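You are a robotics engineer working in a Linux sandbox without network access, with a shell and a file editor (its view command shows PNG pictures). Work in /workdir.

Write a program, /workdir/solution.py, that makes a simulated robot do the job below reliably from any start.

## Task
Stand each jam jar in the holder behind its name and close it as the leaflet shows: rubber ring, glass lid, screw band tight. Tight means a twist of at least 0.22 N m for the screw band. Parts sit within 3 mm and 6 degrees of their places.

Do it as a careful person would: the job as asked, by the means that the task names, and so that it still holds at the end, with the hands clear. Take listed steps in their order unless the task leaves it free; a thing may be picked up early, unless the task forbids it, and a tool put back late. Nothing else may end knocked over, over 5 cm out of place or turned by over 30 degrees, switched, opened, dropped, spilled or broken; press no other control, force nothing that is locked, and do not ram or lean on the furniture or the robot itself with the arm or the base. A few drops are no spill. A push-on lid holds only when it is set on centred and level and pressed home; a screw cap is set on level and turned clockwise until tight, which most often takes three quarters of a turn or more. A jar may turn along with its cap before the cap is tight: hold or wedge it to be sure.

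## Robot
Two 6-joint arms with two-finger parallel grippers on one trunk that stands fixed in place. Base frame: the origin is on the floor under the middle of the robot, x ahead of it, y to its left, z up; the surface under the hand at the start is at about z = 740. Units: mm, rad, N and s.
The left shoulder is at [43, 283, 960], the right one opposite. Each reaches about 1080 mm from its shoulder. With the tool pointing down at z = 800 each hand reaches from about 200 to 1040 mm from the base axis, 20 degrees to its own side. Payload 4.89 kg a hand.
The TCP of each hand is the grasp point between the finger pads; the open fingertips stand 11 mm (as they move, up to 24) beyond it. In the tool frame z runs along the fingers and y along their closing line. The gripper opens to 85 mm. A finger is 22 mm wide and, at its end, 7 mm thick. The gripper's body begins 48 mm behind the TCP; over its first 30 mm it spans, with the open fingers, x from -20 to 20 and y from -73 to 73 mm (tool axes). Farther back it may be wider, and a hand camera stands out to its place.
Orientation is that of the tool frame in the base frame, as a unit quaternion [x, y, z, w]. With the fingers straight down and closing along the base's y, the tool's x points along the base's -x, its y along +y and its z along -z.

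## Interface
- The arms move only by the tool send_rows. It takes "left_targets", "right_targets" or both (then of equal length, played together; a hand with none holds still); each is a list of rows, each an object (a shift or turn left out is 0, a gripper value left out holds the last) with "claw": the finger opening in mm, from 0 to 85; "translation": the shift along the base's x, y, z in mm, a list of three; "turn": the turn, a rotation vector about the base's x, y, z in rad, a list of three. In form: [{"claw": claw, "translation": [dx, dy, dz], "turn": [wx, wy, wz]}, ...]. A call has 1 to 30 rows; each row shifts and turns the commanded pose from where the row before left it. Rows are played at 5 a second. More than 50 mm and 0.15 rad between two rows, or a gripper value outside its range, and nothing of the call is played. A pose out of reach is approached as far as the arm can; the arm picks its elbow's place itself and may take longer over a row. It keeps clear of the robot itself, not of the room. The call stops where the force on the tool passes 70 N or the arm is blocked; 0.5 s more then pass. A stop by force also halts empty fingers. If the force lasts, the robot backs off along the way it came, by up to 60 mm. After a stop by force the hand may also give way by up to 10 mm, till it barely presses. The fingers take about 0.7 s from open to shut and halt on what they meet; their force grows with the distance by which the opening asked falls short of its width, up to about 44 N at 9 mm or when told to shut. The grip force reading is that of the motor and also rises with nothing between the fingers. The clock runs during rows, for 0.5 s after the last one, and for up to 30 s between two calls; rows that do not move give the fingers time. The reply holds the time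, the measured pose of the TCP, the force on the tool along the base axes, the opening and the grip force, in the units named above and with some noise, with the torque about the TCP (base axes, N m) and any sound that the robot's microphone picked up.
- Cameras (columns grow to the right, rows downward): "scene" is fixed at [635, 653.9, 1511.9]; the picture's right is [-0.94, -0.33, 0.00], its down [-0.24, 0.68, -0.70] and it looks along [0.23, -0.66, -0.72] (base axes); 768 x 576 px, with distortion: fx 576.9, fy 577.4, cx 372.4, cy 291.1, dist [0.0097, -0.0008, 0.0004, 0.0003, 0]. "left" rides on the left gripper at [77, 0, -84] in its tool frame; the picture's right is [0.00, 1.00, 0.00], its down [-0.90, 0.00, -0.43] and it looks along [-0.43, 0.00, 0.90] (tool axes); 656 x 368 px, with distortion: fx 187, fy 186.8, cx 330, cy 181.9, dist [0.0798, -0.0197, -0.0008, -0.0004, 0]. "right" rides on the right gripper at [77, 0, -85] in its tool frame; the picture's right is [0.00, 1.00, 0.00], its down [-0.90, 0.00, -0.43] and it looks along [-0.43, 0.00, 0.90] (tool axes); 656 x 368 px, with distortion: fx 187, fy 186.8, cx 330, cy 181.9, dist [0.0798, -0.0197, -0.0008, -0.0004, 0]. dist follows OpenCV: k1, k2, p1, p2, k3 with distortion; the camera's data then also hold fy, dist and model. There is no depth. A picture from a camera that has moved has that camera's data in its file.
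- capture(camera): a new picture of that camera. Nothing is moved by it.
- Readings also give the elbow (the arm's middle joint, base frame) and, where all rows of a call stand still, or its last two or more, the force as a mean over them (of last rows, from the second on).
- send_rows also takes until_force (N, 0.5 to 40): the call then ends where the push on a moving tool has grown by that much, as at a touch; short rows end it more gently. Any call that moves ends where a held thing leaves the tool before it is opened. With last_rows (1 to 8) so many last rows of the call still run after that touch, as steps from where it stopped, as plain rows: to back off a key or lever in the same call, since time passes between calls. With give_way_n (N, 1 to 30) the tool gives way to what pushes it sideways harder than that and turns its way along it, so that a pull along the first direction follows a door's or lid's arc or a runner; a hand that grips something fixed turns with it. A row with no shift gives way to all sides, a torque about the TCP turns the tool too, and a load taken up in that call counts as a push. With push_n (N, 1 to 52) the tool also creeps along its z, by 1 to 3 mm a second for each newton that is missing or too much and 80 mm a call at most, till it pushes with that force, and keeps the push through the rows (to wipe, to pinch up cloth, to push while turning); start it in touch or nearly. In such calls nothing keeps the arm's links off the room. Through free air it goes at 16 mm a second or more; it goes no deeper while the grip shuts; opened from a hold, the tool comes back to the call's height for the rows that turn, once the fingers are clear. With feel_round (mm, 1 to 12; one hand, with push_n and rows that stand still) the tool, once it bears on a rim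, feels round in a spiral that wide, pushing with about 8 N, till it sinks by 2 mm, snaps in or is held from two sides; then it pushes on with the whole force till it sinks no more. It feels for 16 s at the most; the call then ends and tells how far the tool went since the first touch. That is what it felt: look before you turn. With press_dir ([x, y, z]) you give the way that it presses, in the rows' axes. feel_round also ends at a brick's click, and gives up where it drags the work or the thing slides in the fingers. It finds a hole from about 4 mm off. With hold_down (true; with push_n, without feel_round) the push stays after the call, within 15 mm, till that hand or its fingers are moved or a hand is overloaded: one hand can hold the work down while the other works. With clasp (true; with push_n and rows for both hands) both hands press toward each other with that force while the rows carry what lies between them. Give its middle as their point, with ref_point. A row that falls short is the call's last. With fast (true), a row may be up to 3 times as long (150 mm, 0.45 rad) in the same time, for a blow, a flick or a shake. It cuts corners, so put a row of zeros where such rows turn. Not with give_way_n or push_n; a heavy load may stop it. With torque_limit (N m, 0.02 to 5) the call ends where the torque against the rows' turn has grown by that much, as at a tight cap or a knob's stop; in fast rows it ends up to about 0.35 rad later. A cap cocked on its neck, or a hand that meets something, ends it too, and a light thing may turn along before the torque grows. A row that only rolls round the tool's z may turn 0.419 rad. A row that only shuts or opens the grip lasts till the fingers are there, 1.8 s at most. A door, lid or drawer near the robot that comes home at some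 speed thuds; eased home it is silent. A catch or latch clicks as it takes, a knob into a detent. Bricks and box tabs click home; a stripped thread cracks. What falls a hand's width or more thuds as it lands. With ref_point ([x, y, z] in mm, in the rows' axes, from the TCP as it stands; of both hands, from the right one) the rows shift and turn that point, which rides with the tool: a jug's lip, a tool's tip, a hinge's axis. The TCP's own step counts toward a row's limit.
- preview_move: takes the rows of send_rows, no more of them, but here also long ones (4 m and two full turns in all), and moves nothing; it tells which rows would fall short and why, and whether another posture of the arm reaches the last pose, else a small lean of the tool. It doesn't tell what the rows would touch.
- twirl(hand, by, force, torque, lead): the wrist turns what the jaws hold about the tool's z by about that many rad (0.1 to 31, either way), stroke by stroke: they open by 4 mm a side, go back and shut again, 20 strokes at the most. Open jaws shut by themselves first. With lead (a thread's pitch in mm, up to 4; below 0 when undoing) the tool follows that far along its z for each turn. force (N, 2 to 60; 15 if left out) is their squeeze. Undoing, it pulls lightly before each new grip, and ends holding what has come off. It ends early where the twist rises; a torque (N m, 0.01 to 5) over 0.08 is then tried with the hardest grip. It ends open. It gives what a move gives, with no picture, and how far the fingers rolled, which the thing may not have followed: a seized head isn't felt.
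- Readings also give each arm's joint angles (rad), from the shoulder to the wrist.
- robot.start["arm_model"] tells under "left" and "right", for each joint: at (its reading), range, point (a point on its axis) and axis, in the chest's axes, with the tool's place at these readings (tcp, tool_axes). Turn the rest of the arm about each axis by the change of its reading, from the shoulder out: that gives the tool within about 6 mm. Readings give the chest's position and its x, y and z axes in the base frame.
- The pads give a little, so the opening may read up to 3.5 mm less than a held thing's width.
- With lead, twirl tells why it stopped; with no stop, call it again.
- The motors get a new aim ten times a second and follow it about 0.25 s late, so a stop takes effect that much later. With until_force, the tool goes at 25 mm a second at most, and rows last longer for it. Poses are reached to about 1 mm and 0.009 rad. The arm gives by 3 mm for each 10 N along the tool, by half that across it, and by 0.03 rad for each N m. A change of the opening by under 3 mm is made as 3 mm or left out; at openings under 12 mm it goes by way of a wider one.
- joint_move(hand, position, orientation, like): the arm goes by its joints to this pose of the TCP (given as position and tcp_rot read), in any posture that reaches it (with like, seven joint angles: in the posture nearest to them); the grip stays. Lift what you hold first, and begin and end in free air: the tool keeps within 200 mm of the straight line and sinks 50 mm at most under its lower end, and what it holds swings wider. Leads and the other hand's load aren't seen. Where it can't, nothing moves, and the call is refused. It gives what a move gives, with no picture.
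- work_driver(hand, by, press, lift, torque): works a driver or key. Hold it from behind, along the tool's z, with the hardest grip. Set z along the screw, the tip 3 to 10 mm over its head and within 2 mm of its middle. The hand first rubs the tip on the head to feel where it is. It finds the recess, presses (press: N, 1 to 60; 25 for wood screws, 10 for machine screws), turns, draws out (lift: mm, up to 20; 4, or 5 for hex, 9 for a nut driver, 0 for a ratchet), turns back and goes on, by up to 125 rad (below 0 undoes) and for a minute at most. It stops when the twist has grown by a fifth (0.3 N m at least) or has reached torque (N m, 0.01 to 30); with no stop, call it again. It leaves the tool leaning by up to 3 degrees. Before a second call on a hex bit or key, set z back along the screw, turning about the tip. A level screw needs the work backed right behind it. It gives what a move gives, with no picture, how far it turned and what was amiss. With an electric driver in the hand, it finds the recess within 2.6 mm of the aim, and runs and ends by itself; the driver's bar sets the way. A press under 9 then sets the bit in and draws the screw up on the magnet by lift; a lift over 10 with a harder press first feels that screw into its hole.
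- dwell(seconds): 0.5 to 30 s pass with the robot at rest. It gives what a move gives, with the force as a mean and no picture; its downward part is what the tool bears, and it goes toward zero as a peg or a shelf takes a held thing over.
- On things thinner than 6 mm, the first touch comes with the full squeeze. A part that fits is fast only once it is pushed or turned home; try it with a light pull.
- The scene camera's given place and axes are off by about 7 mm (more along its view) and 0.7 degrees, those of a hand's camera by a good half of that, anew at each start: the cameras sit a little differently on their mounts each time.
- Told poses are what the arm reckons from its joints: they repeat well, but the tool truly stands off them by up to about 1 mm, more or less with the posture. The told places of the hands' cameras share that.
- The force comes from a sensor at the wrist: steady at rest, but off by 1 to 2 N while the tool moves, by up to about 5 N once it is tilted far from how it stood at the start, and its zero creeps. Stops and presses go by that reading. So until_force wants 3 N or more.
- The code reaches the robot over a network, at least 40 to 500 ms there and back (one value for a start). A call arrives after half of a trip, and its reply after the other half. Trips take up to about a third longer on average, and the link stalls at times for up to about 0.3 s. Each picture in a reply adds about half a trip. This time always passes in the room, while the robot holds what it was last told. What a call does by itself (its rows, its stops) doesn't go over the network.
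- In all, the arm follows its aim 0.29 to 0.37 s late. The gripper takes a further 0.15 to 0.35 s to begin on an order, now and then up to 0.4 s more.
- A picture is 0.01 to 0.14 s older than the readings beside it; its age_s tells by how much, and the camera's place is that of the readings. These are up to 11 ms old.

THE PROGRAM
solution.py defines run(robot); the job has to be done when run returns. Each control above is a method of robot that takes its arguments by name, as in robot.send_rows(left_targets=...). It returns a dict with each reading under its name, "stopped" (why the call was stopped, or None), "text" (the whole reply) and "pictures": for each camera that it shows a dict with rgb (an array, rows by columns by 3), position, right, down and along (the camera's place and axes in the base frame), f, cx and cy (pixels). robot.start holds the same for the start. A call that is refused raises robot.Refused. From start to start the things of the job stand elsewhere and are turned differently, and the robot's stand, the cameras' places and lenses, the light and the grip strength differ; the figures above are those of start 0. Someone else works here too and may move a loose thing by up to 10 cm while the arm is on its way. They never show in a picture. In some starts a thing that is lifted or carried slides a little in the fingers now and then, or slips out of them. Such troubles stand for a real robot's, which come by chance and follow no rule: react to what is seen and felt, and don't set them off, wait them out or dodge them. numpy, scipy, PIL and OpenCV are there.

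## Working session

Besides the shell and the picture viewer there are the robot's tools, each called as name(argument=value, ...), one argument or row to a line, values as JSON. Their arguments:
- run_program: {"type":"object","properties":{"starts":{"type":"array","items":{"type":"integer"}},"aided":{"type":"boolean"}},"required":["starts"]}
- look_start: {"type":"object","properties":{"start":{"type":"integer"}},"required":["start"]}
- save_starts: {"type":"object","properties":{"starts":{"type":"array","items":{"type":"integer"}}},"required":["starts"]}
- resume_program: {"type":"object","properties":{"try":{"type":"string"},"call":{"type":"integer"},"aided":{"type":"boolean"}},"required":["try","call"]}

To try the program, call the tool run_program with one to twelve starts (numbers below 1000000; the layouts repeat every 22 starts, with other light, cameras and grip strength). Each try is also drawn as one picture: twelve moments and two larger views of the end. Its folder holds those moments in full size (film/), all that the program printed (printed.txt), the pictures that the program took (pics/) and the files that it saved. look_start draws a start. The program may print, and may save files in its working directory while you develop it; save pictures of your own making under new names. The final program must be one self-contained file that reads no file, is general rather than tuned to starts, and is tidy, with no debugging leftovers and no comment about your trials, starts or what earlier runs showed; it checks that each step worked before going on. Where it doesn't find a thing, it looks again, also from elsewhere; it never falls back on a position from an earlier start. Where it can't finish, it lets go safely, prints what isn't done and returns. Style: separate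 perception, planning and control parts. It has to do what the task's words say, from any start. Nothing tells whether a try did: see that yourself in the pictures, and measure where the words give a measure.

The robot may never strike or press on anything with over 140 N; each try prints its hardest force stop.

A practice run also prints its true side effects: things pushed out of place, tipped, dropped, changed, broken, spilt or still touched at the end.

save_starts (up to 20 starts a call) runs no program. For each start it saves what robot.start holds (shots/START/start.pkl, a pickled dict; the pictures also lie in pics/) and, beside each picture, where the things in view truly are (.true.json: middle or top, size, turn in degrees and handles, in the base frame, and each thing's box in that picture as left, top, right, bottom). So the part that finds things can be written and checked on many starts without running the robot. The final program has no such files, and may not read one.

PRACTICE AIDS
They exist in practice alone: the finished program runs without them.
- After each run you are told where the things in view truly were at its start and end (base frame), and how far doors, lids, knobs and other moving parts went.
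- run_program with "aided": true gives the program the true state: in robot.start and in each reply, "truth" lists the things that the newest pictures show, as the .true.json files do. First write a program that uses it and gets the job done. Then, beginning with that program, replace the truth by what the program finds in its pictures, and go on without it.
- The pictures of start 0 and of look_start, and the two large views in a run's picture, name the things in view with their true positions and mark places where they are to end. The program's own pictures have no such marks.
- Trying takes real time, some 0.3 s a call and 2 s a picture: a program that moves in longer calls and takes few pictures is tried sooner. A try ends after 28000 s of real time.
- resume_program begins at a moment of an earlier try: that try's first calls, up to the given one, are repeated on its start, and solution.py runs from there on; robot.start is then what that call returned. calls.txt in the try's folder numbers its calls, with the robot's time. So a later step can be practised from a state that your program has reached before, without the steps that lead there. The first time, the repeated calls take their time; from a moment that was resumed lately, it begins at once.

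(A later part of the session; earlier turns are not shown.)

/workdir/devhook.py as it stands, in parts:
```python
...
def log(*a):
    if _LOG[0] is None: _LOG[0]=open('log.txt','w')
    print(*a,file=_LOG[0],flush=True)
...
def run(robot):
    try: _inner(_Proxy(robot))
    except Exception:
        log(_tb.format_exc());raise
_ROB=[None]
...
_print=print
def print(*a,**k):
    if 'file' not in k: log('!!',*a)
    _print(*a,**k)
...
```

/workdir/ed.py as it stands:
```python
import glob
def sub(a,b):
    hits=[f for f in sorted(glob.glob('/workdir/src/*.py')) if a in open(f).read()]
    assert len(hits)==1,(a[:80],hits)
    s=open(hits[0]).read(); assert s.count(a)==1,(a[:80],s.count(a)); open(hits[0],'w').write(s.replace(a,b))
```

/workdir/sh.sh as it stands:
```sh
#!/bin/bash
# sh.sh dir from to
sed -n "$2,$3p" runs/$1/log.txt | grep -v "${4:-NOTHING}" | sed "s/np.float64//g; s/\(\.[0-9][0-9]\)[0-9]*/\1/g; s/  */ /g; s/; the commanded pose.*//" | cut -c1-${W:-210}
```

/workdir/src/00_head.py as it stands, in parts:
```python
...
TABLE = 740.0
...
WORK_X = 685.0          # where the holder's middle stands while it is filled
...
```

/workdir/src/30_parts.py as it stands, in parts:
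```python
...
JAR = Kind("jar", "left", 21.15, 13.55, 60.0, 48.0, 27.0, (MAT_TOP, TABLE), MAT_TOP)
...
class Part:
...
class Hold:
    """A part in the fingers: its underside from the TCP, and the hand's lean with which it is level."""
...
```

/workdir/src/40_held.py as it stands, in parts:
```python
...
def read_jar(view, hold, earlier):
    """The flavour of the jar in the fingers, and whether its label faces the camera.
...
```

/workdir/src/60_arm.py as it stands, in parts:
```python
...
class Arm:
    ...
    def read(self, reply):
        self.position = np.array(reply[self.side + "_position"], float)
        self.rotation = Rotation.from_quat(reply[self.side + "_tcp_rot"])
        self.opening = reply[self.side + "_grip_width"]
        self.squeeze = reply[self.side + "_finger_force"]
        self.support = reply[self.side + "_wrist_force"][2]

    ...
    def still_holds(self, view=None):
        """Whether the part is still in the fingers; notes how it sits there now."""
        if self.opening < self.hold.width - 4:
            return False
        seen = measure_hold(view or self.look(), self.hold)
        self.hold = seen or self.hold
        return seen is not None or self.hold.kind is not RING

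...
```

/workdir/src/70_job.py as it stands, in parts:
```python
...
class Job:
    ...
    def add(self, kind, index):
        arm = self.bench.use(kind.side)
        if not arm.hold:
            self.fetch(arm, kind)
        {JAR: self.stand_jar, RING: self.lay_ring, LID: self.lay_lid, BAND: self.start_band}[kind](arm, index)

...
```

run_program(
  starts=[0,1,2,4,5,7,8,10,13,14,15,17],
  aided=true,
)

```text
start 0: the program crashed; ended at 110 s after 50 calls; force stops 0; side effects: jam jar plum is still touched; picture: runs/032_start0/film.png
truly, at the start (base frame, mm): marble jar holder middle [877.0, -1.0, 755.0], turned -86.0 degrees; strawberry jam jar middle [947.0, 236.0, 783.0], turned -86.0 degrees; apricot jam jar middle [950.0, 137.0, 783.0], turned -19.0 degrees; plum jam jar middle [936.0, 396.0, 783.0], turned -86.0 degrees; gooseberry jam jar middle [942.0, 316.0, 783.0], turned -86.0 degrees; rubber ring middle [854.0, 390.0, 762.0], turned -86.0 degrees; rubber ring middle [860.0, 310.0, 762.0], turned -86.0 degrees; rubber ring middle [866.0, 231.0, 762.0], turned -86.0 degrees; rubber ring middle [871.0, 151.0, 762.0], turned -86.0 degrees; glass lid middle [849.0, -148.0, 753.0], turned -93.0 degrees; glass lid middle [845.0, -228.0, 753.0], turned -93.0 degrees; glass lid middle [841.0, -308.0, 753.0], turned -93.0 degrees; glass lid middle [838.0, -388.0, 753.0], turned -93.0 degrees; screw band middle [930.0, -152.0, 762.0], turned 177.0 degrees; screw band middle [927.0, -232.0, 762.0], turned 177.0 degrees; screw band middle [923.0, -312.0, 762.0], turned 177.0 degrees
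truly, at the end (base frame, mm): marble jar holder middle [692.0, -5.0, 755.0], turned -86.0 degrees; strawberry jam jar middle [947.0, 236.0, 783.0], turned -86.0 degrees; apricot jam jar middle [950.0, 137.0, 783.0], turned -19.0 degrees; plum jam jar middle [936.0, 395.0, 867.0], turned -86.0 degrees; gooseberry jam jar middle [942.0, 316.0, 783.0], turned -86.0 degrees; rubber ring middle [854.0, 390.0, 762.0], turned -86.0 degrees; rubber ring middle [860.0, 310.0, 762.0], turned -86.0 degrees; rubber ring middle [866.0, 231.0, 762.0], turned -86.0 degrees; rubber ring middle [871.0, 151.0, 762.0], turned -86.0 degrees; glass lid middle [849.0, -148.0, 753.0], turned -93.0 degrees; glass lid middle [845.0, -228.0, 753.0], turned -93.0 degrees; glass lid middle [841.0, -308.0, 753.0], turned -93.0 degrees; glass lid middle [838.0, -388.0, 753.0], turned -93.0 degrees; screw band middle [930.0, -152.0, 762.0], turned 177.0 degrees; screw band middle [927.0, -232.0, 762.0], turned 177.0 degrees; screw band middle [923.0, -312.0, 762.0], turned 177.0 degrees
Traceback (most recent call last):
  File "solution.py", line 1682, in run
    try: _inner(_ROB[0])
         ~~~~~~^^^^^^^^^
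  File "solution.py", line 1585, in run
    Job(robot).run()
    ~~~~~~~~~~~~~~^^
  File "solution.py", line 1610, in _run
    setbacks[level,index]+=not self.attempt(*self.next_step(index),tries=1)
                               ~~~~~~~~~~~~^^^^^^^^^^^^^^^^^^^^^^^^^^^^^^^^
  File "solution.py", line 1521, in attempt
    step(*arguments)
    ~~~~^^^^^^^^^^^^
  File "solution.py", line 1544, in add
    {JAR: self.stand_jar, RING: self.lay_ring, LID: self.lay_lid, BAND: self.start_band}[kind](arm, index)
    ~~~~~~~~~~~~~~~~~~~~~~~~~~~~~~~~~~~~~~~~~~~~~~~~~~~~~~~~~~~~~~~~~~~~~~~~~~~~~~~~~~~~~~~~~~^^^^^^^^^^^^
  File "solution.py", line 1414, in stand_jar
    flavour, label_ahead = read_jar(view, arm.hold)
                           ~~~~~~~~^^^^^^^^^^^^^^^^
  File "solution.py", line 1665, in g
    r=f(*a,**k)
TypeError: read_jar() missing 1 required positional argument: 'earlier'

start 1: the program crashed; ended at 107 s after 50 calls; force stops 0; side effects: jam jar gooseberry is still touched; picture: runs/032_start1/film.png
truly, at the start (base frame, mm): marble jar holder middle [906.0, 11.0, 755.0], turned -89.0 degrees; strawberry jam jar middle [935.0, 239.0, 783.0], turned -86.0 degrees; apricot jam jar middle [942.0, 159.0, 783.0], turned -86.0 degrees; plum jam jar middle [923.0, 398.0, 783.0], turned -86.0 degrees; gooseberry jam jar middle [929.0, 318.0, 783.0], turned -86.0 degrees; rubber ring middle [841.0, 392.0, 762.0], turned -86.0 degrees; rubber ring middle [848.0, 312.0, 762.0], turned -86.0 degrees; rubber ring middle [854.0, 232.0, 762.0], turned -86.0 degrees; rubber ring middle [860.0, 153.0, 762.0], turned -86.0 degrees; glass lid middle [795.0, -175.0, 753.0], turned -74.0 degrees; glass lid middle [816.0, -252.0, 753.0], turned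 -74.0 degrees; glass lid middle [838.0, -329.0, 753.0], turned -74.0 degrees; glass lid middle [860.0, -406.0, 753.0], turned -74.0 degrees; screw band middle [874.0, -153.0, 762.0], turned -164.0 degrees; screw band middle [895.0, -230.0, 762.0], turned -164.0 degrees; screw band middle [917.0, -307.0, 762.0], turned -164.0 degrees
truly, at the end (base frame, mm): marble jar holder middle [699.0, -3.0, 755.0], turned -90.0 degrees; strawberry jam jar middle [935.0, 239.0, 783.0], turned -86.0 degrees; apricot jam jar middle [942.0, 159.0, 783.0], turned -86.0 degrees; plum jam jar middle [923.0, 398.0, 783.0], turned -86.0 degrees; gooseberry jam jar middle [929.0, 318.0, 867.0], turned -86.0 degrees; rubber ring middle [841.0, 392.0, 762.0], turned -86.0 degrees; rubber ring middle [848.0, 312.0, 762.0], turned -86.0 degrees; rubber ring middle [854.0, 232.0, 762.0], turned -86.0 degrees; rubber ring middle [860.0, 153.0, 762.0], turned -86.0 degrees; glass lid middle [795.0, -175.0, 753.0], turned -74.0 degrees; glass lid middle [816.0, -252.0, 753.0], turned -74.0 degrees; glass lid middle [838.0, -329.0, 753.0], turned -74.0 degrees; glass lid middle [860.0, -406.0, 753.0], turned -74.0 degrees; screw band middle [874.0, -153.0, 762.0], turned -164.0 degrees; screw band middle [895.0, -230.0, 762.0], turned -164.0 degrees; screw band middle [917.0, -307.0, 762.0], turned -164.0 degrees
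Traceback (most recent call last):
  File "solution.py", line 1682, in run
    try: _inner(_ROB[0])
         ~~~~~~^^^^^^^^^
  File "solution.py", line 1585, in run
    Job(robot).run()
    ~~~~~~~~~~~~~~^^
  File "solution.py", line 1610, in _run
    setbacks[level,index]+=not self.attempt(*self.next_step(index),tries=1)
                               ~~~~~~~~~~~~^^^^^^^^^^^^^^^^^^^^^^^^^^^^^^^^
  File "solution.py", line 1521, in attempt
    step(*arguments)
    ~~~~^^^^^^^^^^^^
  File "solution.py", line 1544, in add
    {JAR: self.stand_jar, RING: self.lay_ring, LID: self.lay_lid, BAND: self.start_band}[kind](arm, index)
    ~~~~~~~~~~~~~~~~~~~~~~~~~~~~~~~~~~~~~~~~~~~~~~~~~~~~~~~~~~~~~~~~~~~~~~~~~~~~~~~~~~~~~~~~~~^^^^^^^^^^^^
  File "solution.py", line 1414, in stand_jar
    flavour, label_ahead = read_jar(view, arm.hold)
                           ~~~~~~~~^^^^^^^^^^^^^^^^
  File "solution.py", line 1665, in g
    r=f(*a,**k)
TypeError: read_jar() missing 1 required positional argument: 'earlier'

start 2: the program crashed; ended at 103 s after 51 calls; force stops 0; side effects: jam jar strawberry is still touched; picture: runs/032_start2/film.png
truly, at the start (base frame, mm): marble jar holder middle [924.0, 56.0, 755.0], turned -83.0 degrees; strawberry jam jar middle [937.0, 293.0, 783.0], turned -86.0 degrees; apricot jam jar middle [943.0, 214.0, 783.0], turned -86.0 degrees; plum jam jar middle [925.0, 453.0, 783.0], turned -86.0 degrees; gooseberry jam jar middle [931.0, 373.0, 783.0], turned -86.0 degrees; rubber ring middle [843.0, 447.0, 762.0], turned -86.0 degrees; rubber ring middle [849.0, 367.0, 762.0], turned -86.0 degrees; rubber ring middle [855.0, 287.0, 762.0], turned -86.0 degrees; rubber ring middle [861.0, 208.0, 762.0], turned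 -86.0 degrees; glass lid middle [822.0, -95.0, 753.0], turned -91.0 degrees; glass lid middle [820.0, -175.0, 753.0], turned -91.0 degrees; glass lid middle [819.0, -255.0, 753.0], turned -91.0 degrees; glass lid middle [818.0, -335.0, 753.0], turned -91.0 degrees; screw band middle [904.0, -96.0, 762.0], turned 179.0 degrees; screw band middle [902.0, -176.0, 762.0], turned 179.0 degrees; screw band middle [901.0, -256.0, 762.0], turned 179.0 degrees
truly, at the end (base frame, mm): marble jar holder middle [697.0, 28.0, 755.0], turned -84.0 degrees; strawberry jam jar middle [937.0, 293.0, 867.0], turned -86.0 degrees; apricot jam jar middle [943.0, 214.0, 783.0], turned -86.0 degrees; plum jam jar middle [925.0, 453.0, 783.0], turned -86.0 degrees; gooseberry jam jar middle [931.0, 373.0, 783.0], turned -86.0 degrees; rubber ring middle [843.0, 447.0, 762.0], turned -86.0 degrees; rubber ring middle [849.0, 367.0, 762.0], turned -86.0 degrees; rubber ring middle [855.0, 287.0, 762.0], turned -86.0 degrees; rubber ring middle [861.0, 208.0, 762.0], turned -86.0 degrees; glass lid middle [822.0, -95.0, 753.0], turned -91.0 degrees; glass lid middle [820.0, -175.0, 753.0], turned -91.0 degrees; glass lid middle [819.0, -255.0, 753.0], turned -91.0 degrees; glass lid middle [818.0, -335.0, 753.0], turned -91.0 degrees; screw band middle [904.0, -96.0, 762.0], turned 179.0 degrees; screw band middle [902.0, -176.0, 762.0], turned 179.0 degrees; screw band middle [901.0, -256.0, 762.0], turned 179.0 degrees
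Traceback (most recent call last):
  File "solution.py", line 1682, in run
    try: _inner(_ROB[0])
         ~~~~~~^^^^^^^^^
  File "solution.py", line 1585, in run
    Job(robot).run()
    ~~~~~~~~~~~~~~^^
  File "solution.py", line 1610, in _run
    setbacks[level,index]+=not self.attempt(*self.next_step(index),tries=1)
                               ~~~~~~~~~~~~^^^^^^^^^^^^^^^^^^^^^^^^^^^^^^^^
  File "solution.py", line 1521, in attempt
    step(*arguments)
    ~~~~^^^^^^^^^^^^
  File "solution.py", line 1544, in add
    {JAR: self.stand_jar, RING: self.lay_ring, LID: self.lay_lid, BAND: self.start_band}[kind](arm, index)
    ~~~~~~~~~~~~~~~~~~~~~~~~~~~~~~~~~~~~~~~~~~~~~~~~~~~~~~~~~~~~~~~~~~~~~~~~~~~~~~~~~~~~~~~~~~^^^^^^^^^^^^
  File "solution.py", line 1414, in stand_jar
    flavour, label_ahead = read_jar(view, arm.hold)
                           ~~~~~~~~^^^^^^^^^^^^^^^^
  File "solution.py", line 1665, in g
    r=f(*a,**k)
TypeError: read_jar() missing 1 required positional argument: 'earlier'

start 4: the program crashed; ended at 96 s after 50 calls; force stops 0; side effects: jam jar plum is still touched; picture: runs/032_start4/film.png
truly, at the start (base frame, mm): marble jar holder middle [899.0, -5.0, 755.0], turned -79.0 degrees; strawberry jam jar middle [939.0, 226.0, 783.0], turned -168.0 degrees; apricot jam jar middle [927.0, 159.0, 783.0], turned -94.0 degrees; plum jam jar middle [943.0, 399.0, 783.0], turned -94.0 degrees; gooseberry jam jar middle [938.0, 319.0, 783.0], turned -94.0 degrees; rubber ring middle [861.0, 404.0, 762.0], turned -94.0 degrees; rubber ring middle [856.0, 325.0, 762.0], turned -94.0 degrees; rubber ring middle [850.0, 245.0, 762.0], turned -94.0 degrees; rubber ring middle [845.0, 165.0, 762.0], turned -94.0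 degrees; glass lid middle [832.0, -175.0, 753.0], turned -83.0 degrees; glass lid middle [841.0, -254.0, 753.0], turned -83.0 degrees; glass lid middle [850.0, -333.0, 753.0], turned -83.0 degrees; glass lid middle [859.0, -413.0, 753.0], turned -83.0 degrees; screw band middle [913.0, -165.0, 762.0], turned -173.0 degrees; screw band middle [922.0, -245.0, 762.0], turned -173.0 degrees; screw band middle [932.0, -324.0, 762.0], turned -173.0 degrees
truly, at the end (base frame, mm): marble jar holder middle [698.0, 8.0, 755.0], turned -79.0 degrees; strawberry jam jar middle [939.0, 226.0, 783.0], turned -168.0 degrees; apricot jam jar middle [927.0, 159.0, 783.0], turned -94.0 degrees; plum jam jar middle [943.0, 399.0, 869.0], turned -94.0 degrees; gooseberry jam jar middle [938.0, 319.0, 783.0], turned -94.0 degrees; rubber ring middle [861.0, 404.0, 762.0], turned -94.0 degrees; rubber ring middle [856.0, 325.0, 762.0], turned -94.0 degrees; rubber ring middle [850.0, 245.0, 762.0], turned -94.0 degrees; rubber ring middle [845.0, 165.0, 762.0], turned -94.0 degrees; glass lid middle [832.0, -175.0, 753.0], turned -83.0 degrees; glass lid middle [841.0, -254.0, 753.0], turned -83.0 degrees; glass lid middle [850.0, -333.0, 753.0], turned -83.0 degrees; glass lid middle [859.0, -413.0, 753.0], turned -83.0 degrees; screw band middle [913.0, -165.0, 762.0], turned -173.0 degrees; screw band middle [922.0, -245.0, 762.0], turned -173.0 degrees; screw band middle [932.0, -324.0, 762.0], turned -173.0 degrees
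Traceback (most recent call last):
  File "solution.py", line 1682, in run
    try: _inner(_ROB[0])
         ~~~~~~^^^^^^^^^
  File "solution.py", line 1585, in run
    Job(robot).run()
    ~~~~~~~~~~~~~~^^
  File "solution.py", line 1610, in _run
    setbacks[level,index]+=not self.attempt(*self.next_step(index),tries=1)
                               ~~~~~~~~~~~~^^^^^^^^^^^^^^^^^^^^^^^^^^^^^^^^
  File "solution.py", line 1521, in attempt
    step(*arguments)
    ~~~~^^^^^^^^^^^^
  File "solution.py", line 1544, in add
    {JAR: self.stand_jar, RING: self.lay_ring, LID: self.lay_lid, BAND: self.start_band}[kind](arm, index)
    ~~~~~~~~~~~~~~~~~~~~~~~~~~~~~~~~~~~~~~~~~~~~~~~~~~~~~~~~~~~~~~~~~~~~~~~~~~~~~~~~~~~~~~~~~~^^^^^^^^^^^^
  File "solution.py", line 1414, in stand_jar
    flavour, label_ahead = read_jar(view, arm.hold)
                           ~~~~~~~~^^^^^^^^^^^^^^^^
  File "solution.py", line 1665, in g
    r=f(*a,**k)
TypeError: read_jar() missing 1 required positional argument: 'earlier'

start 5: the program crashed; ended at 104 s after 52 calls; force stops 0; side effects: jam jar gooseberry is still touched; picture: runs/032_start5/film.png
truly, at the start (base frame, mm): marble jar holder middle [933.0, -1.0, 755.0], turned -92.0 degrees; strawberry jam jar middle [907.0, 232.0, 783.0], turned -107.0 degrees; apricot jam jar middle [877.0, 140.0, 783.0], turned -110.0 degrees; plum jam jar middle [954.0, 385.0, 783.0], turned -107.0 degrees; gooseberry jam jar middle [931.0, 309.0, 783.0], turned -107.0 degrees; rubber ring middle [876.0, 409.0, 762.0], turned -107.0 degrees; rubber ring middle [852.0, 333.0, 762.0], turned -107.0 degrees; rubber ring middle [829.0, 256.0, 762.0], turned -107.0 degrees; rubber ring middle [805.0, 180.0, 762.0],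 turned -107.0 degrees; glass lid middle [833.0, -151.0, 753.0], turned -95.0 degrees; glass lid middle [826.0, -230.0, 753.0], turned -95.0 degrees; glass lid middle [818.0, -310.0, 753.0], turned -95.0 degrees; glass lid middle [811.0, -390.0, 753.0], turned -95.0 degrees; screw band middle [915.0, -158.0, 762.0], turned 175.0 degrees; screw band middle [907.0, -238.0, 762.0], turned 175.0 degrees; screw band middle [900.0, -318.0, 762.0], turned 175.0 degrees
truly, at the end (base frame, mm): marble jar holder middle [694.0, -4.0, 755.0], turned -92.0 degrees; strawberry jam jar middle [907.0, 232.0, 783.0], turned -107.0 degrees; apricot jam jar middle [877.0, 140.0, 783.0], turned -110.0 degrees; plum jam jar middle [954.0, 385.0, 783.0], turned -107.0 degrees; gooseberry jam jar middle [931.0, 308.0, 868.0], turned -107.0 degrees; rubber ring middle [876.0, 409.0, 762.0], turned -107.0 degrees; rubber ring middle [852.0, 333.0, 762.0], turned -107.0 degrees; rubber ring middle [829.0, 256.0, 762.0], turned -107.0 degrees; rubber ring middle [805.0, 180.0, 762.0], turned -107.0 degrees; glass lid middle [833.0, -151.0, 753.0], turned -95.0 degrees; glass lid middle [826.0, -230.0, 753.0], turned -95.0 degrees; glass lid middle [818.0, -310.0, 753.0], turned -95.0 degrees; glass lid middle [811.0, -390.0, 753.0], turned -95.0 degrees; screw band middle [915.0, -158.0, 762.0], turned 175.0 degrees; screw band middle [907.0, -238.0, 762.0], turned 175.0 degrees; screw band middle [900.0, -318.0, 762.0], turned 175.0 degrees
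Traceback (most recent call last):
  File "solution.py", line 1682, in run
    try: _inner(_ROB[0])
         ~~~~~~^^^^^^^^^
  File "solution.py", line 1585, in run
    Job(robot).run()
    ~~~~~~~~~~~~~~^^
  File "solution.py", line 1610, in _run
    setbacks[level,index]+=not self.attempt(*self.next_step(index),tries=1)
                               ~~~~~~~~~~~~^^^^^^^^^^^^^^^^^^^^^^^^^^^^^^^^
  File "solution.py", line 1521, in attempt
    step(*arguments)
    ~~~~^^^^^^^^^^^^
  File "solution.py", line 1544, in add
    {JAR: self.stand_jar, RING: self.lay_ring, LID: self.lay_lid, BAND: self.start_band}[kind](arm, index)
    ~~~~~~~~~~~~~~~~~~~~~~~~~~~~~~~~~~~~~~~~~~~~~~~~~~~~~~~~~~~~~~~~~~~~~~~~~~~~~~~~~~~~~~~~~~^^^^^^^^^^^^
  File "solution.py", line 1414, in stand_jar
    flavour, label_ahead = read_jar(view, arm.hold)
                           ~~~~~~~~^^^^^^^^^^^^^^^^
  File "solution.py", line 1665, in g
    r=f(*a,**k)
TypeError: read_jar() missing 1 required positional argument: 'earlier'

start 7: the program crashed; ended at 115 s after 50 calls; force stops 0; side effects: jam jar plum is still touched; picture: runs/032_start7/film.png
truly, at the start (base frame, mm): marble jar holder middle [880.0, -18.0, 755.0], turned -96.0 degrees; strawberry jam jar middle [909.0, 225.0, 783.0], turned -91.0 degrees; apricot jam jar middle [909.0, 145.0, 783.0], turned -91.0 degrees; plum jam jar middle [911.0, 385.0, 783.0], turned -91.0 degrees; gooseberry jam jar middle [910.0, 305.0, 783.0], turned -91.0 degrees; rubber ring middle [829.0, 385.0, 762.0], turned -91.0 degrees; rubber ring middle [828.0, 305.0, 762.0], turned -91.0 degrees; rubber ring middle [827.0, 225.0, 762.0], turned -91.0 degrees; rubber ring middle [827.0, 145.0, 762.0], turned -91.0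 degrees; glass lid middle [857.0, -165.0, 753.0], turned -90.0 degrees; glass lid middle [857.0, -245.0, 753.0], turned -90.0 degrees; glass lid middle [857.0, -325.0, 753.0], turned -90.0 degrees; glass lid middle [857.0, -405.0, 753.0], turned -90.0 degrees; screw band middle [939.0, -165.0, 762.0], turned 180.0 degrees; screw band middle [939.0, -245.0, 762.0], turned 180.0 degrees; screw band middle [939.0, -325.0, 762.0], turned 180.0 degrees
truly, at the end (base frame, mm): marble jar holder middle [699.0, -2.0, 755.0], turned -96.0 degrees; strawberry jam jar middle [909.0, 225.0, 783.0], turned -91.0 degrees; apricot jam jar middle [909.0, 145.0, 783.0], turned -91.0 degrees; plum jam jar middle [911.0, 385.0, 868.0], turned -90.0 degrees; gooseberry jam jar middle [910.0, 305.0, 783.0], turned -91.0 degrees; rubber ring middle [829.0, 385.0, 762.0], turned -91.0 degrees; rubber ring middle [828.0, 305.0, 762.0], turned -91.0 degrees; rubber ring middle [827.0, 225.0, 762.0], turned -91.0 degrees; rubber ring middle [827.0, 145.0, 762.0], turned -91.0 degrees; glass lid middle [857.0, -165.0, 753.0], turned -90.0 degrees; glass lid middle [857.0, -245.0, 753.0], turned -90.0 degrees; glass lid middle [857.0, -325.0, 753.0], turned -90.0 degrees; glass lid middle [857.0, -405.0, 753.0], turned -90.0 degrees; screw band middle [939.0, -165.0, 762.0], turned 180.0 degrees; screw band middle [939.0, -245.0, 762.0], turned 180.0 degrees; screw band middle [939.0, -325.0, 762.0], turned 180.0 degrees
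Traceback (most recent call last):
  File "solution.py", line 1682, in run
    try: _inner(_ROB[0])
         ~~~~~~^^^^^^^^^
  File "solution.py", line 1585, in run
    Job(robot).run()
    ~~~~~~~~~~~~~~^^
  File "solution.py", line 1610, in _run
    setbacks[level,index]+=not self.attempt(*self.next_step(index),tries=1)
                               ~~~~~~~~~~~~^^^^^^^^^^^^^^^^^^^^^^^^^^^^^^^^
  File "solution.py", line 1521, in attempt
    step(*arguments)
    ~~~~^^^^^^^^^^^^
  File "solution.py", line 1544, in add
    {JAR: self.stand_jar, RING: self.lay_ring, LID: self.lay_lid, BAND: self.start_band}[kind](arm, index)
    ~~~~~~~~~~~~~~~~~~~~~~~~~~~~~~~~~~~~~~~~~~~~~~~~~~~~~~~~~~~~~~~~~~~~~~~~~~~~~~~~~~~~~~~~~~^^^^^^^^^^^^
  File "solution.py", line 1414, in stand_jar
    flavour, label_ahead = read_jar(view, arm.hold)
                           ~~~~~~~~^^^^^^^^^^^^^^^^
  File "solution.py", line 1665, in g
    r=f(*a,**k)
TypeError: read_jar() missing 1 required positional argument: 'earlier'

start 8: the program crashed; ended at 113 s after 51 calls; force stops 0; side effects: jam jar strawberry is still touched; picture: runs/032_start8/film.png
truly, at the start (base frame, mm): marble jar holder middle [918.0, 62.0, 755.0], turned -100.0 degrees; strawberry jam jar middle [953.0, 311.0, 783.0], turned 175.0 degrees; apricot jam jar middle [939.0, 215.0, 783.0], turned -90.0 degrees; plum jam jar middle [936.0, 447.0, 783.0], turned -125.0 degrees; gooseberry jam jar middle [939.0, 375.0, 783.0], turned -90.0 degrees; rubber ring middle [857.0, 455.0, 762.0], turned -90.0 degrees; rubber ring middle [857.0, 375.0, 762.0], turned -90.0 degrees; rubber ring middle [857.0, 295.0, 762.0], turned -90.0 degrees; rubber ring middle [857.0, 215.0, 762.0], turned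 -90.0 degrees; glass lid middle [846.0, -97.0, 753.0], turned -86.0 degrees; glass lid middle [851.0, -176.0, 753.0], turned -86.0 degrees; glass lid middle [857.0, -256.0, 753.0], turned -86.0 degrees; glass lid middle [862.0, -336.0, 753.0], turned -86.0 degrees; screw band middle [928.0, -91.0, 762.0], turned -176.0 degrees; screw band middle [933.0, -171.0, 762.0], turned -176.0 degrees; screw band middle [938.0, -251.0, 762.0], turned -176.0 degrees
truly, at the end (base frame, mm): marble jar holder middle [698.0, 28.0, 755.0], turned -99.0 degrees; strawberry jam jar middle [954.0, 311.0, 867.0], turned 175.0 degrees; apricot jam jar middle [939.0, 215.0, 783.0], turned -90.0 degrees; plum jam jar middle [936.0, 447.0, 783.0], turned -125.0 degrees; gooseberry jam jar middle [939.0, 375.0, 783.0], turned -90.0 degrees; rubber ring middle [857.0, 455.0, 762.0], turned -90.0 degrees; rubber ring middle [857.0, 375.0, 762.0], turned -90.0 degrees; rubber ring middle [857.0, 295.0, 762.0], turned -90.0 degrees; rubber ring middle [857.0, 215.0, 762.0], turned -90.0 degrees; glass lid middle [845.0, -98.0, 753.0], turned -86.0 degrees; glass lid middle [851.0, -178.0, 753.0], turned -86.0 degrees; glass lid middle [857.0, -257.0, 753.0], turned -86.0 degrees; glass lid middle [862.0, -337.0, 753.0], turned -86.0 degrees; screw band middle [927.0, -92.0, 762.0], turned -176.0 degrees; screw band middle [933.0, -172.0, 762.0], turned -176.0 degrees; screw band middle [938.0, -252.0, 762.0], turned -176.0 degrees
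Traceback (most recent call last):
  File "solution.py", line 1682, in run
    try: _inner(_ROB[0])
         ~~~~~~^^^^^^^^^
  File "solution.py", line 1585, in run
    Job(robot).run()
    ~~~~~~~~~~~~~~^^
  File "solution.py", line 1610, in _run
    setbacks[level,index]+=not self.attempt(*self.next_step(index),tries=1)
                               ~~~~~~~~~~~~^^^^^^^^^^^^^^^^^^^^^^^^^^^^^^^^
  File "solution.py", line 1521, in attempt
    step(*arguments)
    ~~~~^^^^^^^^^^^^
  File "solution.py", line 1544, in add
    {JAR: self.stand_jar, RING: self.lay_ring, LID: self.lay_lid, BAND: self.start_band}[kind](arm, index)
    ~~~~~~~~~~~~~~~~~~~~~~~~~~~~~~~~~~~~~~~~~~~~~~~~~~~~~~~~~~~~~~~~~~~~~~~~~~~~~~~~~~~~~~~~~~^^^^^^^^^^^^
  File "solution.py", line 1414, in stand_jar
    flavour, label_ahead = read_jar(view, arm.hold)
                           ~~~~~~~~^^^^^^^^^^^^^^^^
  File "solution.py", line 1665, in g
    r=f(*a,**k)
TypeError: read_jar() missing 1 required positional argument: 'earlier'

start 10: the program crashed; ended at 123 s after 50 calls; force stops 0; side effects: jam jar plum is still touched; picture: runs/032_start10/film.png
truly, at the start (base frame, mm): marble jar holder middle [916.0, -22.0, 755.0], turned -91.0 degrees; strawberry jam jar middle [925.0, 230.0, 783.0], turned -81.0 degrees; apricot jam jar middle [923.0, 148.0, 783.0], turned 3.0 degrees; plum jam jar middle [901.0, 389.0, 783.0], turned -81.0 degrees; gooseberry jam jar middle [913.0, 310.0, 783.0], turned -81.0 degrees; rubber ring middle [820.0, 376.0, 762.0], turned -81.0 degrees; rubber ring middle [832.0, 297.0, 762.0], turned -81.0 degrees; rubber ring middle [844.0, 218.0, 762.0], turned -81.0 degrees; rubber ring middle [856.0, 139.0, 762.0], turned -81.0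 degrees; glass lid middle [857.0, -165.0, 753.0], turned -90.0 degrees; glass lid middle [857.0, -245.0, 753.0], turned -90.0 degrees; glass lid middle [857.0, -325.0, 753.0], turned -90.0 degrees; glass lid middle [857.0, -405.0, 753.0], turned -90.0 degrees; screw band middle [939.0, -165.0, 762.0], turned 180.0 degrees; screw band middle [939.0, -245.0, 762.0], turned 180.0 degrees; screw band middle [939.0, -325.0, 762.0], turned 180.0 degrees
truly, at the end (base frame, mm): marble jar holder middle [691.0, -4.0, 755.0], turned -91.0 degrees; strawberry jam jar middle [925.0, 230.0, 783.0], turned -81.0 degrees; apricot jam jar middle [923.0, 148.0, 783.0], turned 3.0 degrees; plum jam jar middle [901.0, 389.0, 868.0], turned -82.0 degrees; gooseberry jam jar middle [913.0, 310.0, 783.0], turned -81.0 degrees; rubber ring middle [820.0, 376.0, 762.0], turned -81.0 degrees; rubber ring middle [832.0, 297.0, 762.0], turned -81.0 degrees; rubber ring middle [844.0, 218.0, 762.0], turned -81.0 degrees; rubber ring middle [856.0, 139.0, 762.0], turned -81.0 degrees; glass lid middle [857.0, -165.0, 753.0], turned -90.0 degrees; glass lid middle [857.0, -245.0, 753.0], turned -90.0 degrees; glass lid middle [857.0, -325.0, 753.0], turned -90.0 degrees; glass lid middle [857.0, -405.0, 753.0], turned -90.0 degrees; screw band middle [939.0, -165.0, 762.0], turned 180.0 degrees; screw band middle [939.0, -245.0, 762.0], turned 180.0 degrees; screw band middle [939.0, -325.0, 762.0], turned 180.0 degrees
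Traceback (most recent call last):
  File "solution.py", line 1682, in run
    try: _inner(_ROB[0])
         ~~~~~~^^^^^^^^^
  File "solution.py", line 1585, in run
    Job(robot).run()
    ~~~~~~~~~~~~~~^^
  File "solution.py", line 1610, in _run
    setbacks[level,index]+=not self.attempt(*self.next_step(index),tries=1)
                               ~~~~~~~~~~~~^^^^^^^^^^^^^^^^^^^^^^^^^^^^^^^^
  File "solution.py", line 1521, in attempt
    step(*arguments)
    ~~~~^^^^^^^^^^^^
  File "solution.py", line 1544, in add
    {JAR: self.stand_jar, RING: self.lay_ring, LID: self.lay_lid, BAND: self.start_band}[kind](arm, index)
    ~~~~~~~~~~~~~~~~~~~~~~~~~~~~~~~~~~~~~~~~~~~~~~~~~~~~~~~~~~~~~~~~~~~~~~~~~~~~~~~~~~~~~~~~~~^^^^^^^^^^^^
  File "solution.py", line 1414, in stand_jar
    flavour, label_ahead = read_jar(view, arm.hold)
                           ~~~~~~~~^^^^^^^^^^^^^^^^
  File "solution.py", line 1665, in g
    r=f(*a,**k)
TypeError: read_jar() missing 1 required positional argument: 'earlier'

start 13: the program crashed; ended at 107 s after 50 calls; force stops 0; side effects: jam jar strawberry is still touched; picture: runs/032_start13/film.png
truly, at the start (base frame, mm): marble jar holder middle [909.0, -4.0, 755.0], turned -74.0 degrees; strawberry jam jar middle [930.0, 242.0, 783.0], turned -94.0 degrees; apricot jam jar middle [925.0, 163.0, 783.0], turned -94.0 degrees; plum jam jar middle [955.0, 391.0, 783.0], turned 70.0 degrees; gooseberry jam jar middle [935.0, 322.0, 783.0], turned -94.0 degrees; rubber ring middle [858.0, 407.0, 762.0], turned -94.0 degrees; rubber ring middle [853.0, 327.0, 762.0], turned -94.0 degrees; rubber ring middle [848.0, 248.0, 762.0], turned -94.0 degrees; rubber ring middle [843.0, 168.0, 762.0], turned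 -94.0 degrees; glass lid middle [857.0, -165.0, 753.0], turned -90.0 degrees; glass lid middle [857.0, -245.0, 753.0], turned -90.0 degrees; glass lid middle [857.0, -325.0, 753.0], turned -90.0 degrees; glass lid middle [857.0, -405.0, 753.0], turned -90.0 degrees; screw band middle [939.0, -165.0, 762.0], turned 180.0 degrees; screw band middle [939.0, -245.0, 762.0], turned 180.0 degrees; screw band middle [939.0, -325.0, 762.0], turned 180.0 degrees
truly, at the end (base frame, mm): marble jar holder middle [691.0, -3.0, 755.0], turned -74.0 degrees; strawberry jam jar middle [930.0, 242.0, 868.0], turned -94.0 degrees; apricot jam jar middle [925.0, 163.0, 783.0], turned -94.0 degrees; plum jam jar middle [955.0, 391.0, 783.0], turned 70.0 degrees; gooseberry jam jar middle [935.0, 322.0, 783.0], turned -94.0 degrees; rubber ring middle [858.0, 407.0, 762.0], turned -94.0 degrees; rubber ring middle [853.0, 327.0, 762.0], turned -94.0 degrees; rubber ring middle [848.0, 248.0, 762.0], turned -94.0 degrees; rubber ring middle [843.0, 168.0, 762.0], turned -94.0 degrees; glass lid middle [857.0, -165.0, 753.0], turned -90.0 degrees; glass lid middle [857.0, -245.0, 753.0], turned -90.0 degrees; glass lid middle [857.0, -325.0, 753.0], turned -90.0 degrees; glass lid middle [857.0, -405.0, 753.0], turned -90.0 degrees; screw band middle [939.0, -165.0, 762.0], turned 180.0 degrees; screw band middle [939.0, -245.0, 762.0], turned 180.0 degrees; screw band middle [939.0, -325.0, 762.0], turned 180.0 degrees
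Traceback (most recent call last):
  File "solution.py", line 1682, in run
    try: _inner(_ROB[0])
         ~~~~~~^^^^^^^^^
  File "solution.py", line 1585, in run
    Job(robot).run()
    ~~~~~~~~~~~~~~^^
  File "solution.py", line 1610, in _run
    setbacks[level,index]+=not self.attempt(*self.next_step(index),tries=1)
                               ~~~~~~~~~~~~^^^^^^^^^^^^^^^^^^^^^^^^^^^^^^^^
  File "solution.py", line 1521, in attempt
    step(*arguments)
    ~~~~^^^^^^^^^^^^
  File "solution.py", line 1544, in add
    {JAR: self.stand_jar, RING: self.lay_ring, LID: self.lay_lid, BAND: self.start_band}[kind](arm, index)
    ~~~~~~~~~~~~~~~~~~~~~~~~~~~~~~~~~~~~~~~~~~~~~~~~~~~~~~~~~~~~~~~~~~~~~~~~~~~~~~~~~~~~~~~~~~^^^^^^^^^^^^
  File "solution.py", line 1414, in stand_jar
    flavour, label_ahead = read_jar(view, arm.hold)
                           ~~~~~~~~^^^^^^^^^^^^^^^^
  File "solution.py", line 1665, in g
    r=f(*a,**k)
TypeError: read_jar() missing 1 required positional argument: 'earlier'

start 14: the program crashed; ended at 112 s after 52 calls; force stops 0; side effects: jam jar strawberry is still touched; picture: runs/032_start14/film.png
truly, at the start (base frame, mm): marble jar holder middle [930.0, 7.0, 755.0], turned -93.0 degrees; strawberry jam jar middle [904.0, 223.0, 783.0], turned -5.0 degrees; apricot jam jar middle [917.0, 143.0, 783.0], turned 157.0 degrees; plum jam jar middle [893.0, 418.0, 783.0], turned -122.0 degrees; gooseberry jam jar middle [912.0, 322.0, 783.0], turned -84.0 degrees; rubber ring middle [822.0, 392.0, 762.0], turned -84.0 degrees; rubber ring middle [830.0, 313.0, 762.0], turned -84.0 degrees; rubber ring middle [839.0, 233.0, 762.0], turned -84.0 degrees; rubber ring middle [848.0, 154.0, 762.0], turned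 -84.0 degrees; glass lid middle [821.0, -178.0, 753.0], turned -80.0 degrees; glass lid middle [834.0, -257.0, 753.0], turned -80.0 degrees; glass lid middle [848.0, -335.0, 753.0], turned -80.0 degrees; glass lid middle [861.0, -414.0, 753.0], turned -80.0 degrees; screw band middle [902.0, -164.0, 762.0], turned -170.0 degrees; screw band middle [915.0, -243.0, 762.0], turned -170.0 degrees; screw band middle [929.0, -322.0, 762.0], turned -170.0 degrees
truly, at the end (base frame, mm): marble jar holder middle [697.0, -6.0, 755.0], turned -92.0 degrees; strawberry jam jar middle [903.0, 223.0, 868.0], turned -5.0 degrees; apricot jam jar middle [917.0, 143.0, 783.0], turned 157.0 degrees; plum jam jar middle [893.0, 418.0, 783.0], turned -122.0 degrees; gooseberry jam jar middle [912.0, 322.0, 783.0], turned -84.0 degrees; rubber ring middle [822.0, 392.0, 762.0], turned -84.0 degrees; rubber ring middle [830.0, 313.0, 762.0], turned -84.0 degrees; rubber ring middle [839.0, 233.0, 762.0], turned -84.0 degrees; rubber ring middle [848.0, 154.0, 762.0], turned -84.0 degrees; glass lid middle [821.0, -178.0, 753.0], turned -80.0 degrees; glass lid middle [834.0, -257.0, 753.0], turned -80.0 degrees; glass lid middle [848.0, -335.0, 753.0], turned -80.0 degrees; glass lid middle [861.0, -414.0, 753.0], turned -80.0 degrees; screw band middle [902.0, -164.0, 762.0], turned -170.0 degrees; screw band middle [915.0, -243.0, 762.0], turned -170.0 degrees; screw band middle [929.0, -322.0, 762.0], turned -170.0 degrees
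Traceback (most recent call last):
  File "solution.py", line 1682, in run
    try: _inner(_ROB[0])
         ~~~~~~^^^^^^^^^
  File "solution.py", line 1585, in run
    Job(robot).run()
    ~~~~~~~~~~~~~~^^
  File "solution.py", line 1610, in _run
    setbacks[level,index]+=not self.attempt(*self.next_step(index),tries=1)
                               ~~~~~~~~~~~~^^^^^^^^^^^^^^^^^^^^^^^^^^^^^^^^
  File "solution.py", line 1521, in attempt
    step(*arguments)
    ~~~~^^^^^^^^^^^^
  File "solution.py", line 1544, in add
    {JAR: self.stand_jar, RING: self.lay_ring, LID: self.lay_lid, BAND: self.start_band}[kind](arm, index)
    ~~~~~~~~~~~~~~~~~~~~~~~~~~~~~~~~~~~~~~~~~~~~~~~~~~~~~~~~~~~~~~~~~~~~~~~~~~~~~~~~~~~~~~~~~~^^^^^^^^^^^^
  File "solution.py", line 1414, in stand_jar
    flavour, label_ahead = read_jar(view, arm.hold)
                           ~~~~~~~~^^^^^^^^^^^^^^^^
  File "solution.py", line 1665, in g
    r=f(*a,**k)
TypeError: read_jar() missing 1 required positional argument: 'earlier'

start 15: the program crashed; ended at 96 s after 50 calls; force stops 0; side effects: jam jar strawberry is still touched; picture: runs/032_start15/film.png
truly, at the start (base frame, mm): marble jar holder middle [871.0, -4.0, 755.0], turned -92.0 degrees; strawberry jam jar middle [917.0, 233.0, 783.0], turned -95.0 degrees; apricot jam jar middle [911.0, 153.0, 783.0], turned -95.0 degrees; plum jam jar middle [943.0, 385.0, 783.0], turned -148.0 degrees; gooseberry jam jar middle [923.0, 313.0, 783.0], turned -95.0 degrees; rubber ring middle [848.0, 399.0, 762.0], turned -95.0 degrees; rubber ring middle [842.0, 319.0, 762.0], turned -95.0 degrees; rubber ring middle [835.0, 240.0, 762.0], turned -95.0 degrees; rubber ring middle [829.0, 160.0, 762.0], turned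 -95.0 degrees; glass lid middle [831.0, -148.0, 753.0], turned -91.0 degrees; glass lid middle [830.0, -228.0, 753.0], turned -91.0 degrees; glass lid middle [829.0, -308.0, 753.0], turned -91.0 degrees; glass lid middle [828.0, -388.0, 753.0], turned -91.0 degrees; screw band middle [913.0, -149.0, 762.0], turned 179.0 degrees; screw band middle [912.0, -229.0, 762.0], turned 179.0 degrees; screw band middle [911.0, -309.0, 762.0], turned 179.0 degrees
truly, at the end (base frame, mm): marble jar holder middle [698.0, -2.0, 755.0], turned -92.0 degrees; strawberry jam jar middle [917.0, 233.0, 867.0], turned -94.0 degrees; apricot jam jar middle [911.0, 153.0, 783.0], turned -95.0 degrees; plum jam jar middle [943.0, 385.0, 783.0], turned -148.0 degrees; gooseberry jam jar middle [923.0, 313.0, 783.0], turned -95.0 degrees; rubber ring middle [848.0, 399.0, 762.0], turned -95.0 degrees; rubber ring middle [842.0, 319.0, 762.0], turned -95.0 degrees; rubber ring middle [835.0, 240.0, 762.0], turned -95.0 degrees; rubber ring middle [829.0, 160.0, 762.0], turned -95.0 degrees; glass lid middle [831.0, -148.0, 753.0], turned -91.0 degrees; glass lid middle [830.0, -228.0, 753.0], turned -91.0 degrees; glass lid middle [829.0, -308.0, 753.0], turned -91.0 degrees; glass lid middle [828.0, -388.0, 753.0], turned -91.0 degrees; screw band middle [913.0, -149.0, 762.0], turned 179.0 degrees; screw band middle [912.0, -229.0, 762.0], turned 179.0 degrees; screw band middle [911.0, -309.0, 762.0], turned 179.0 degrees
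Traceback (most recent call last):
  File "solution.py", line 1682, in run
    try: _inner(_ROB[0])
         ~~~~~~^^^^^^^^^
  File "solution.py", line 1585, in run
    Job(robot).run()
    ~~~~~~~~~~~~~~^^
  File "solution.py", line 1610, in _run
    setbacks[level,index]+=not self.attempt(*self.next_step(index),tries=1)
                               ~~~~~~~~~~~~^^^^^^^^^^^^^^^^^^^^^^^^^^^^^^^^
  File "solution.py", line 1521, in attempt
    step(*arguments)
    ~~~~^^^^^^^^^^^^
  File "solution.py", line 1544, in add
    {JAR: self.stand_jar, RING: self.lay_ring, LID: self.lay_lid, BAND: self.start_band}[kind](arm, index)
    ~~~~~~~~~~~~~~~~~~~~~~~~~~~~~~~~~~~~~~~~~~~~~~~~~~~~~~~~~~~~~~~~~~~~~~~~~~~~~~~~~~~~~~~~~~^^^^^^^^^^^^
  File "solution.py", line 1414, in stand_jar
    flavour, label_ahead = read_jar(view, arm.hold)
                           ~~~~~~~~^^^^^^^^^^^^^^^^
  File "solution.py", line 1665, in g
    r=f(*a,**k)
TypeError: read_jar() missing 1 required positional argument: 'earlier'

start 17: the program crashed; ended at 100 s after 50 calls; force stops 0; side effects: jam jar plum is still touched; picture: runs/032_start17/film.png
truly, at the start (base frame, mm): marble jar holder middle [911.0, -56.0, 755.0], turned -89.0 degrees; strawberry jam jar middle [924.0, 176.0, 783.0], turned -86.0 degrees; apricot jam jar middle [942.0, 116.0, 783.0], turned -82.0 degrees; plum jam jar middle [913.0, 368.0, 783.0], turned 11.0 degrees; gooseberry jam jar middle [918.0, 274.0, 783.0], turned -82.0 degrees; rubber ring middle [826.0, 341.0, 762.0], turned -82.0 degrees; rubber ring middle [837.0, 262.0, 762.0], turned -82.0 degrees; rubber ring middle [849.0, 183.0, 762.0], turned -82.0 degrees; rubber ring middle [860.0, 104.0, 762.0], turned -82.0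 degrees; glass lid middle [853.0, -203.0, 753.0], turned -88.0 degrees; glass lid middle [855.0, -283.0, 753.0], turned -88.0 degrees; glass lid middle [858.0, -363.0, 753.0], turned -88.0 degrees; glass lid middle [861.0, -443.0, 753.0], turned -88.0 degrees; screw band middle [935.0, -201.0, 762.0], turned -178.0 degrees; screw band middle [937.0, -281.0, 762.0], turned -178.0 degrees; screw band middle [940.0, -360.0, 762.0], turned -178.0 degrees
truly, at the end (base frame, mm): marble jar holder middle [705.0, -32.0, 755.0], turned -88.0 degrees; strawberry jam jar middle [924.0, 176.0, 783.0], turned -86.0 degrees; apricot jam jar middle [942.0, 116.0, 783.0], turned -82.0 degrees; plum jam jar middle [912.0, 368.0, 868.0], turned 11.0 degrees; gooseberry jam jar middle [918.0, 274.0, 783.0], turned -82.0 degrees; rubber ring middle [826.0, 341.0, 762.0], turned -82.0 degrees; rubber ring middle [837.0, 262.0, 762.0], turned -82.0 degrees; rubber ring middle [849.0, 183.0, 762.0], turned -82.0 degrees; rubber ring middle [860.0, 104.0, 762.0], turned -82.0 degrees; glass lid middle [853.0, -203.0, 753.0], turned -88.0 degrees; glass lid middle [855.0, -283.0, 753.0], turned -88.0 degrees; glass lid middle [858.0, -363.0, 753.0], turned -88.0 degrees; glass lid middle [861.0, -443.0, 753.0], turned -88.0 degrees; screw band middle [935.0, -201.0, 762.0], turned -178.0 degrees; screw band middle [937.0, -281.0, 762.0], turned -178.0 degrees; screw band middle [940.0, -360.0, 762.0], turned -178.0 degrees
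Traceback (most recent call last):
  File "solution.py", line 1682, in run
    try: _inner(_ROB[0])
         ~~~~~~^^^^^^^^^
  File "solution.py", line 1585, in run
    Job(robot).run()
    ~~~~~~~~~~~~~~^^
  File "solution.py", line 1610, in _run
    setbacks[level,index]+=not self.attempt(*self.next_step(index),tries=1)
                               ~~~~~~~~~~~~^^^^^^^^^^^^^^^^^^^^^^^^^^^^^^^^
  File "solution.py", line 1521, in attempt
    step(*arguments)
    ~~~~^^^^^^^^^^^^
  File "solution.py", line 1544, in add
    {JAR: self.stand_jar, RING: self.lay_ring, LID: self.lay_lid, BAND: self.start_band}[kind](arm, index)
    ~~~~~~~~~~~~~~~~~~~~~~~~~~~~~~~~~~~~~~~~~~~~~~~~~~~~~~~~~~~~~~~~~~~~~~~~~~~~~~~~~~~~~~~~~~^^^^^^^^^^^^
  File "solution.py", line 1414, in stand_jar
    flavour, label_ahead = read_jar(view, arm.hold)
                           ~~~~~~~~^^^^^^^^^^^^^^^^
  File "solution.py", line 1665, in g
    r=f(*a,**k)
TypeError: read_jar() missing 1 required positional argument: 'earlier'
```

```bash
cd /workdir; cat > e1.py <<'E'
from ed import sub
sub('''read_jar(view, arm.hold)''','''read_jar(view, arm.hold, self.taken[JAR].jam)''')
sub('''        self.spares = {}        # for each kind, a free place to set one down, and the hand's yaw there
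''','''        self.taken = {}         # for each kind, the last one taken, with a place and a yaw to set it down
''')
sub('''        arm.hold, self.spares[kind] = Hold(kind, offset, grasp.lean, grasp.width), (part.position, grasp.yaw)
''','''        arm.hold, self.taken[kind] = Hold(kind, offset, grasp.lean, grasp.width), replace(part, yaw=grasp.yaw)
''')
sub('''            self.spares[kind] = np.array([WORK_X - 10, self.bench.holder.y + arm.sign * 175, TABLE]), 0.0
''','''            self.taken[kind] = Part(kind, np.array([WORK_X - 10, self.bench.holder.y + arm.sign * 175, TABLE]))
''')
sub('''        (place, yaw), held = self.spares[arm.hold.kind], arm.still_holds()
''','''        taken, held = self.taken[arm.hold.kind], arm.still_holds()
        place, yaw = taken.position, taken.yaw
''')
sub('from dataclasses import dataclass','from dataclasses import dataclass, replace')
E
python3 e1.py; cat > chk.py <<'E'
# static check: call arity, unknown names and attributes
import ast,sys,builtins,glob
src=''.join(open(f).read() for f in sorted(glob.glob('/workdir/src/*.py')));T=ast.parse(src)
F={};M={};attrs=set()
for n in T.body:
    if isinstance(n,ast.FunctionDef): F[n.name]=(n,0)
    if isinstance(n,ast.ClassDef):
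        for m in n.body:
            if isinstance(m,ast.FunctionDef):
                M.setdefault(m.name,[]).append((m,0 if any(getattr(d,'id','')=='staticmethod' for d in m.decorator_list) else 1));attrs.add(m.name)
            if isinstance(m,ast.AnnAssign): attrs.add(m.target.id)
def ok(c,f,skip):
    a=f.args;n=len(c.args)+skip
    if any(isinstance(x,ast.Starred) for x in c.args): return True
    names=[x.arg for x in a.args];need=names[:len(names)-len(a.defaults)];kw=[k.arg for k in c.keywords]
    return (n<=len(names) or a.vararg) and all(x in kw or None in kw for x in need[n:]) and (a.kwarg or all(k in names+[x.arg for x in a.kwonlyargs] for k in kw))
defined=set(dir(builtins));used=set()
for n in ast.walk(T):
    if isinstance(n,ast.Name) and not isinstance(n.ctx,ast.Load): defined.add(n.id)
    if isinstance(n,ast.Name) and isinstance(n.ctx,ast.Load): used.add(n.id)
    if isinstance(n,ast.Attribute): used.add(n.attr)
    if isinstance(n,(ast.FunctionDef,ast.ClassDef)): defined.add(n.name)
    if isinstance(n,ast.arg): defined.add(n.arg)
    if isinstance(n,ast.alias): defined.add(n.asname or n.name)
    if isinstance(n,ast.ExceptHandler) and n.name: defined.add(n.name)
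    if isinstance(n,ast.Attribute) and isinstance(n.ctx,ast.Store): attrs.add(n.attr)
for n in ast.walk(T):
    if isinstance(n,ast.Name) and n.id not in defined: print('unknown',n.id,n.lineno)
    if isinstance(n,ast.Attribute) and ast.unparse(n.value) in('self','arm','bench','self.bench','part','kind','hold','arm.hold','grasp','view','holder') and n.attr not in attrs: print('attr',ast.unparse(n),n.lineno)
    if isinstance(n,ast.Call):
        if isinstance(n.func,ast.Name) and n.func.id in F and not ok(n,*F[n.func.id]): print('arity',ast.unparse(n),n.lineno)
        if isinstance(n.func,ast.Attribute) and n.func.attr in M and not any(ok(n,*m) for m in M[n.func.attr]) and not ast.unparse(n.func).startswith(('np.','cv2.')): print('arity',ast.unparse(n),n.lineno)
for k in list(F)+list(M)+[x for x in defined if x.isupper()]:
    if k not in used and not k.startswith('__'): print('unused',k)
E
cat build.sh; echo 'python3 /workdir/chk.py' >> build.sh; ./build.sh exp10.py devhook.py; sed -i 's/    try: _inner(_ROB\[0\])\n    except Exception:\n        log(_tb.format_exc());raise/X/' devhook.py; python3 - <<'E'
s=open('/workdir/devhook.py').read()
i=s.rindex("log(_tb.format_exc());raise")
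open('/workdir/devhook.py','w').write(s[:i]+"log(_tb.format_exc());_print('CRASH',_tb.format_exc()[-200:])\n")
E
./build.sh exp10.py devhook.py; rm -rf runs/032_*/p*.pkl
```

```text
#!/bin/bash
# build.sh [extra files]: concatenates src and extras into solution.py
cd /workdir; cat src/*.py "$@" > solution.py; python3 -c "import ast;ast.parse(open('solution.py').read())"
arity self.bench.tight.add(index) 1511
attr part.sum 273
unused world
arity self.bench.tight.add(index) 1511
attr part.sum 273
unused world
```

```bash
cd /workdir; python3 - <<'E'
from ed import sub
sub('''
    def world(self, points):
        return np.asarray(points, float) @ self.rotation.as_matrix().T + self.position
''','')
E
./build.sh exp10.py devhook.py
```

```text
arity self.bench.tight.add(index) 1508
attr part.sum 270
```

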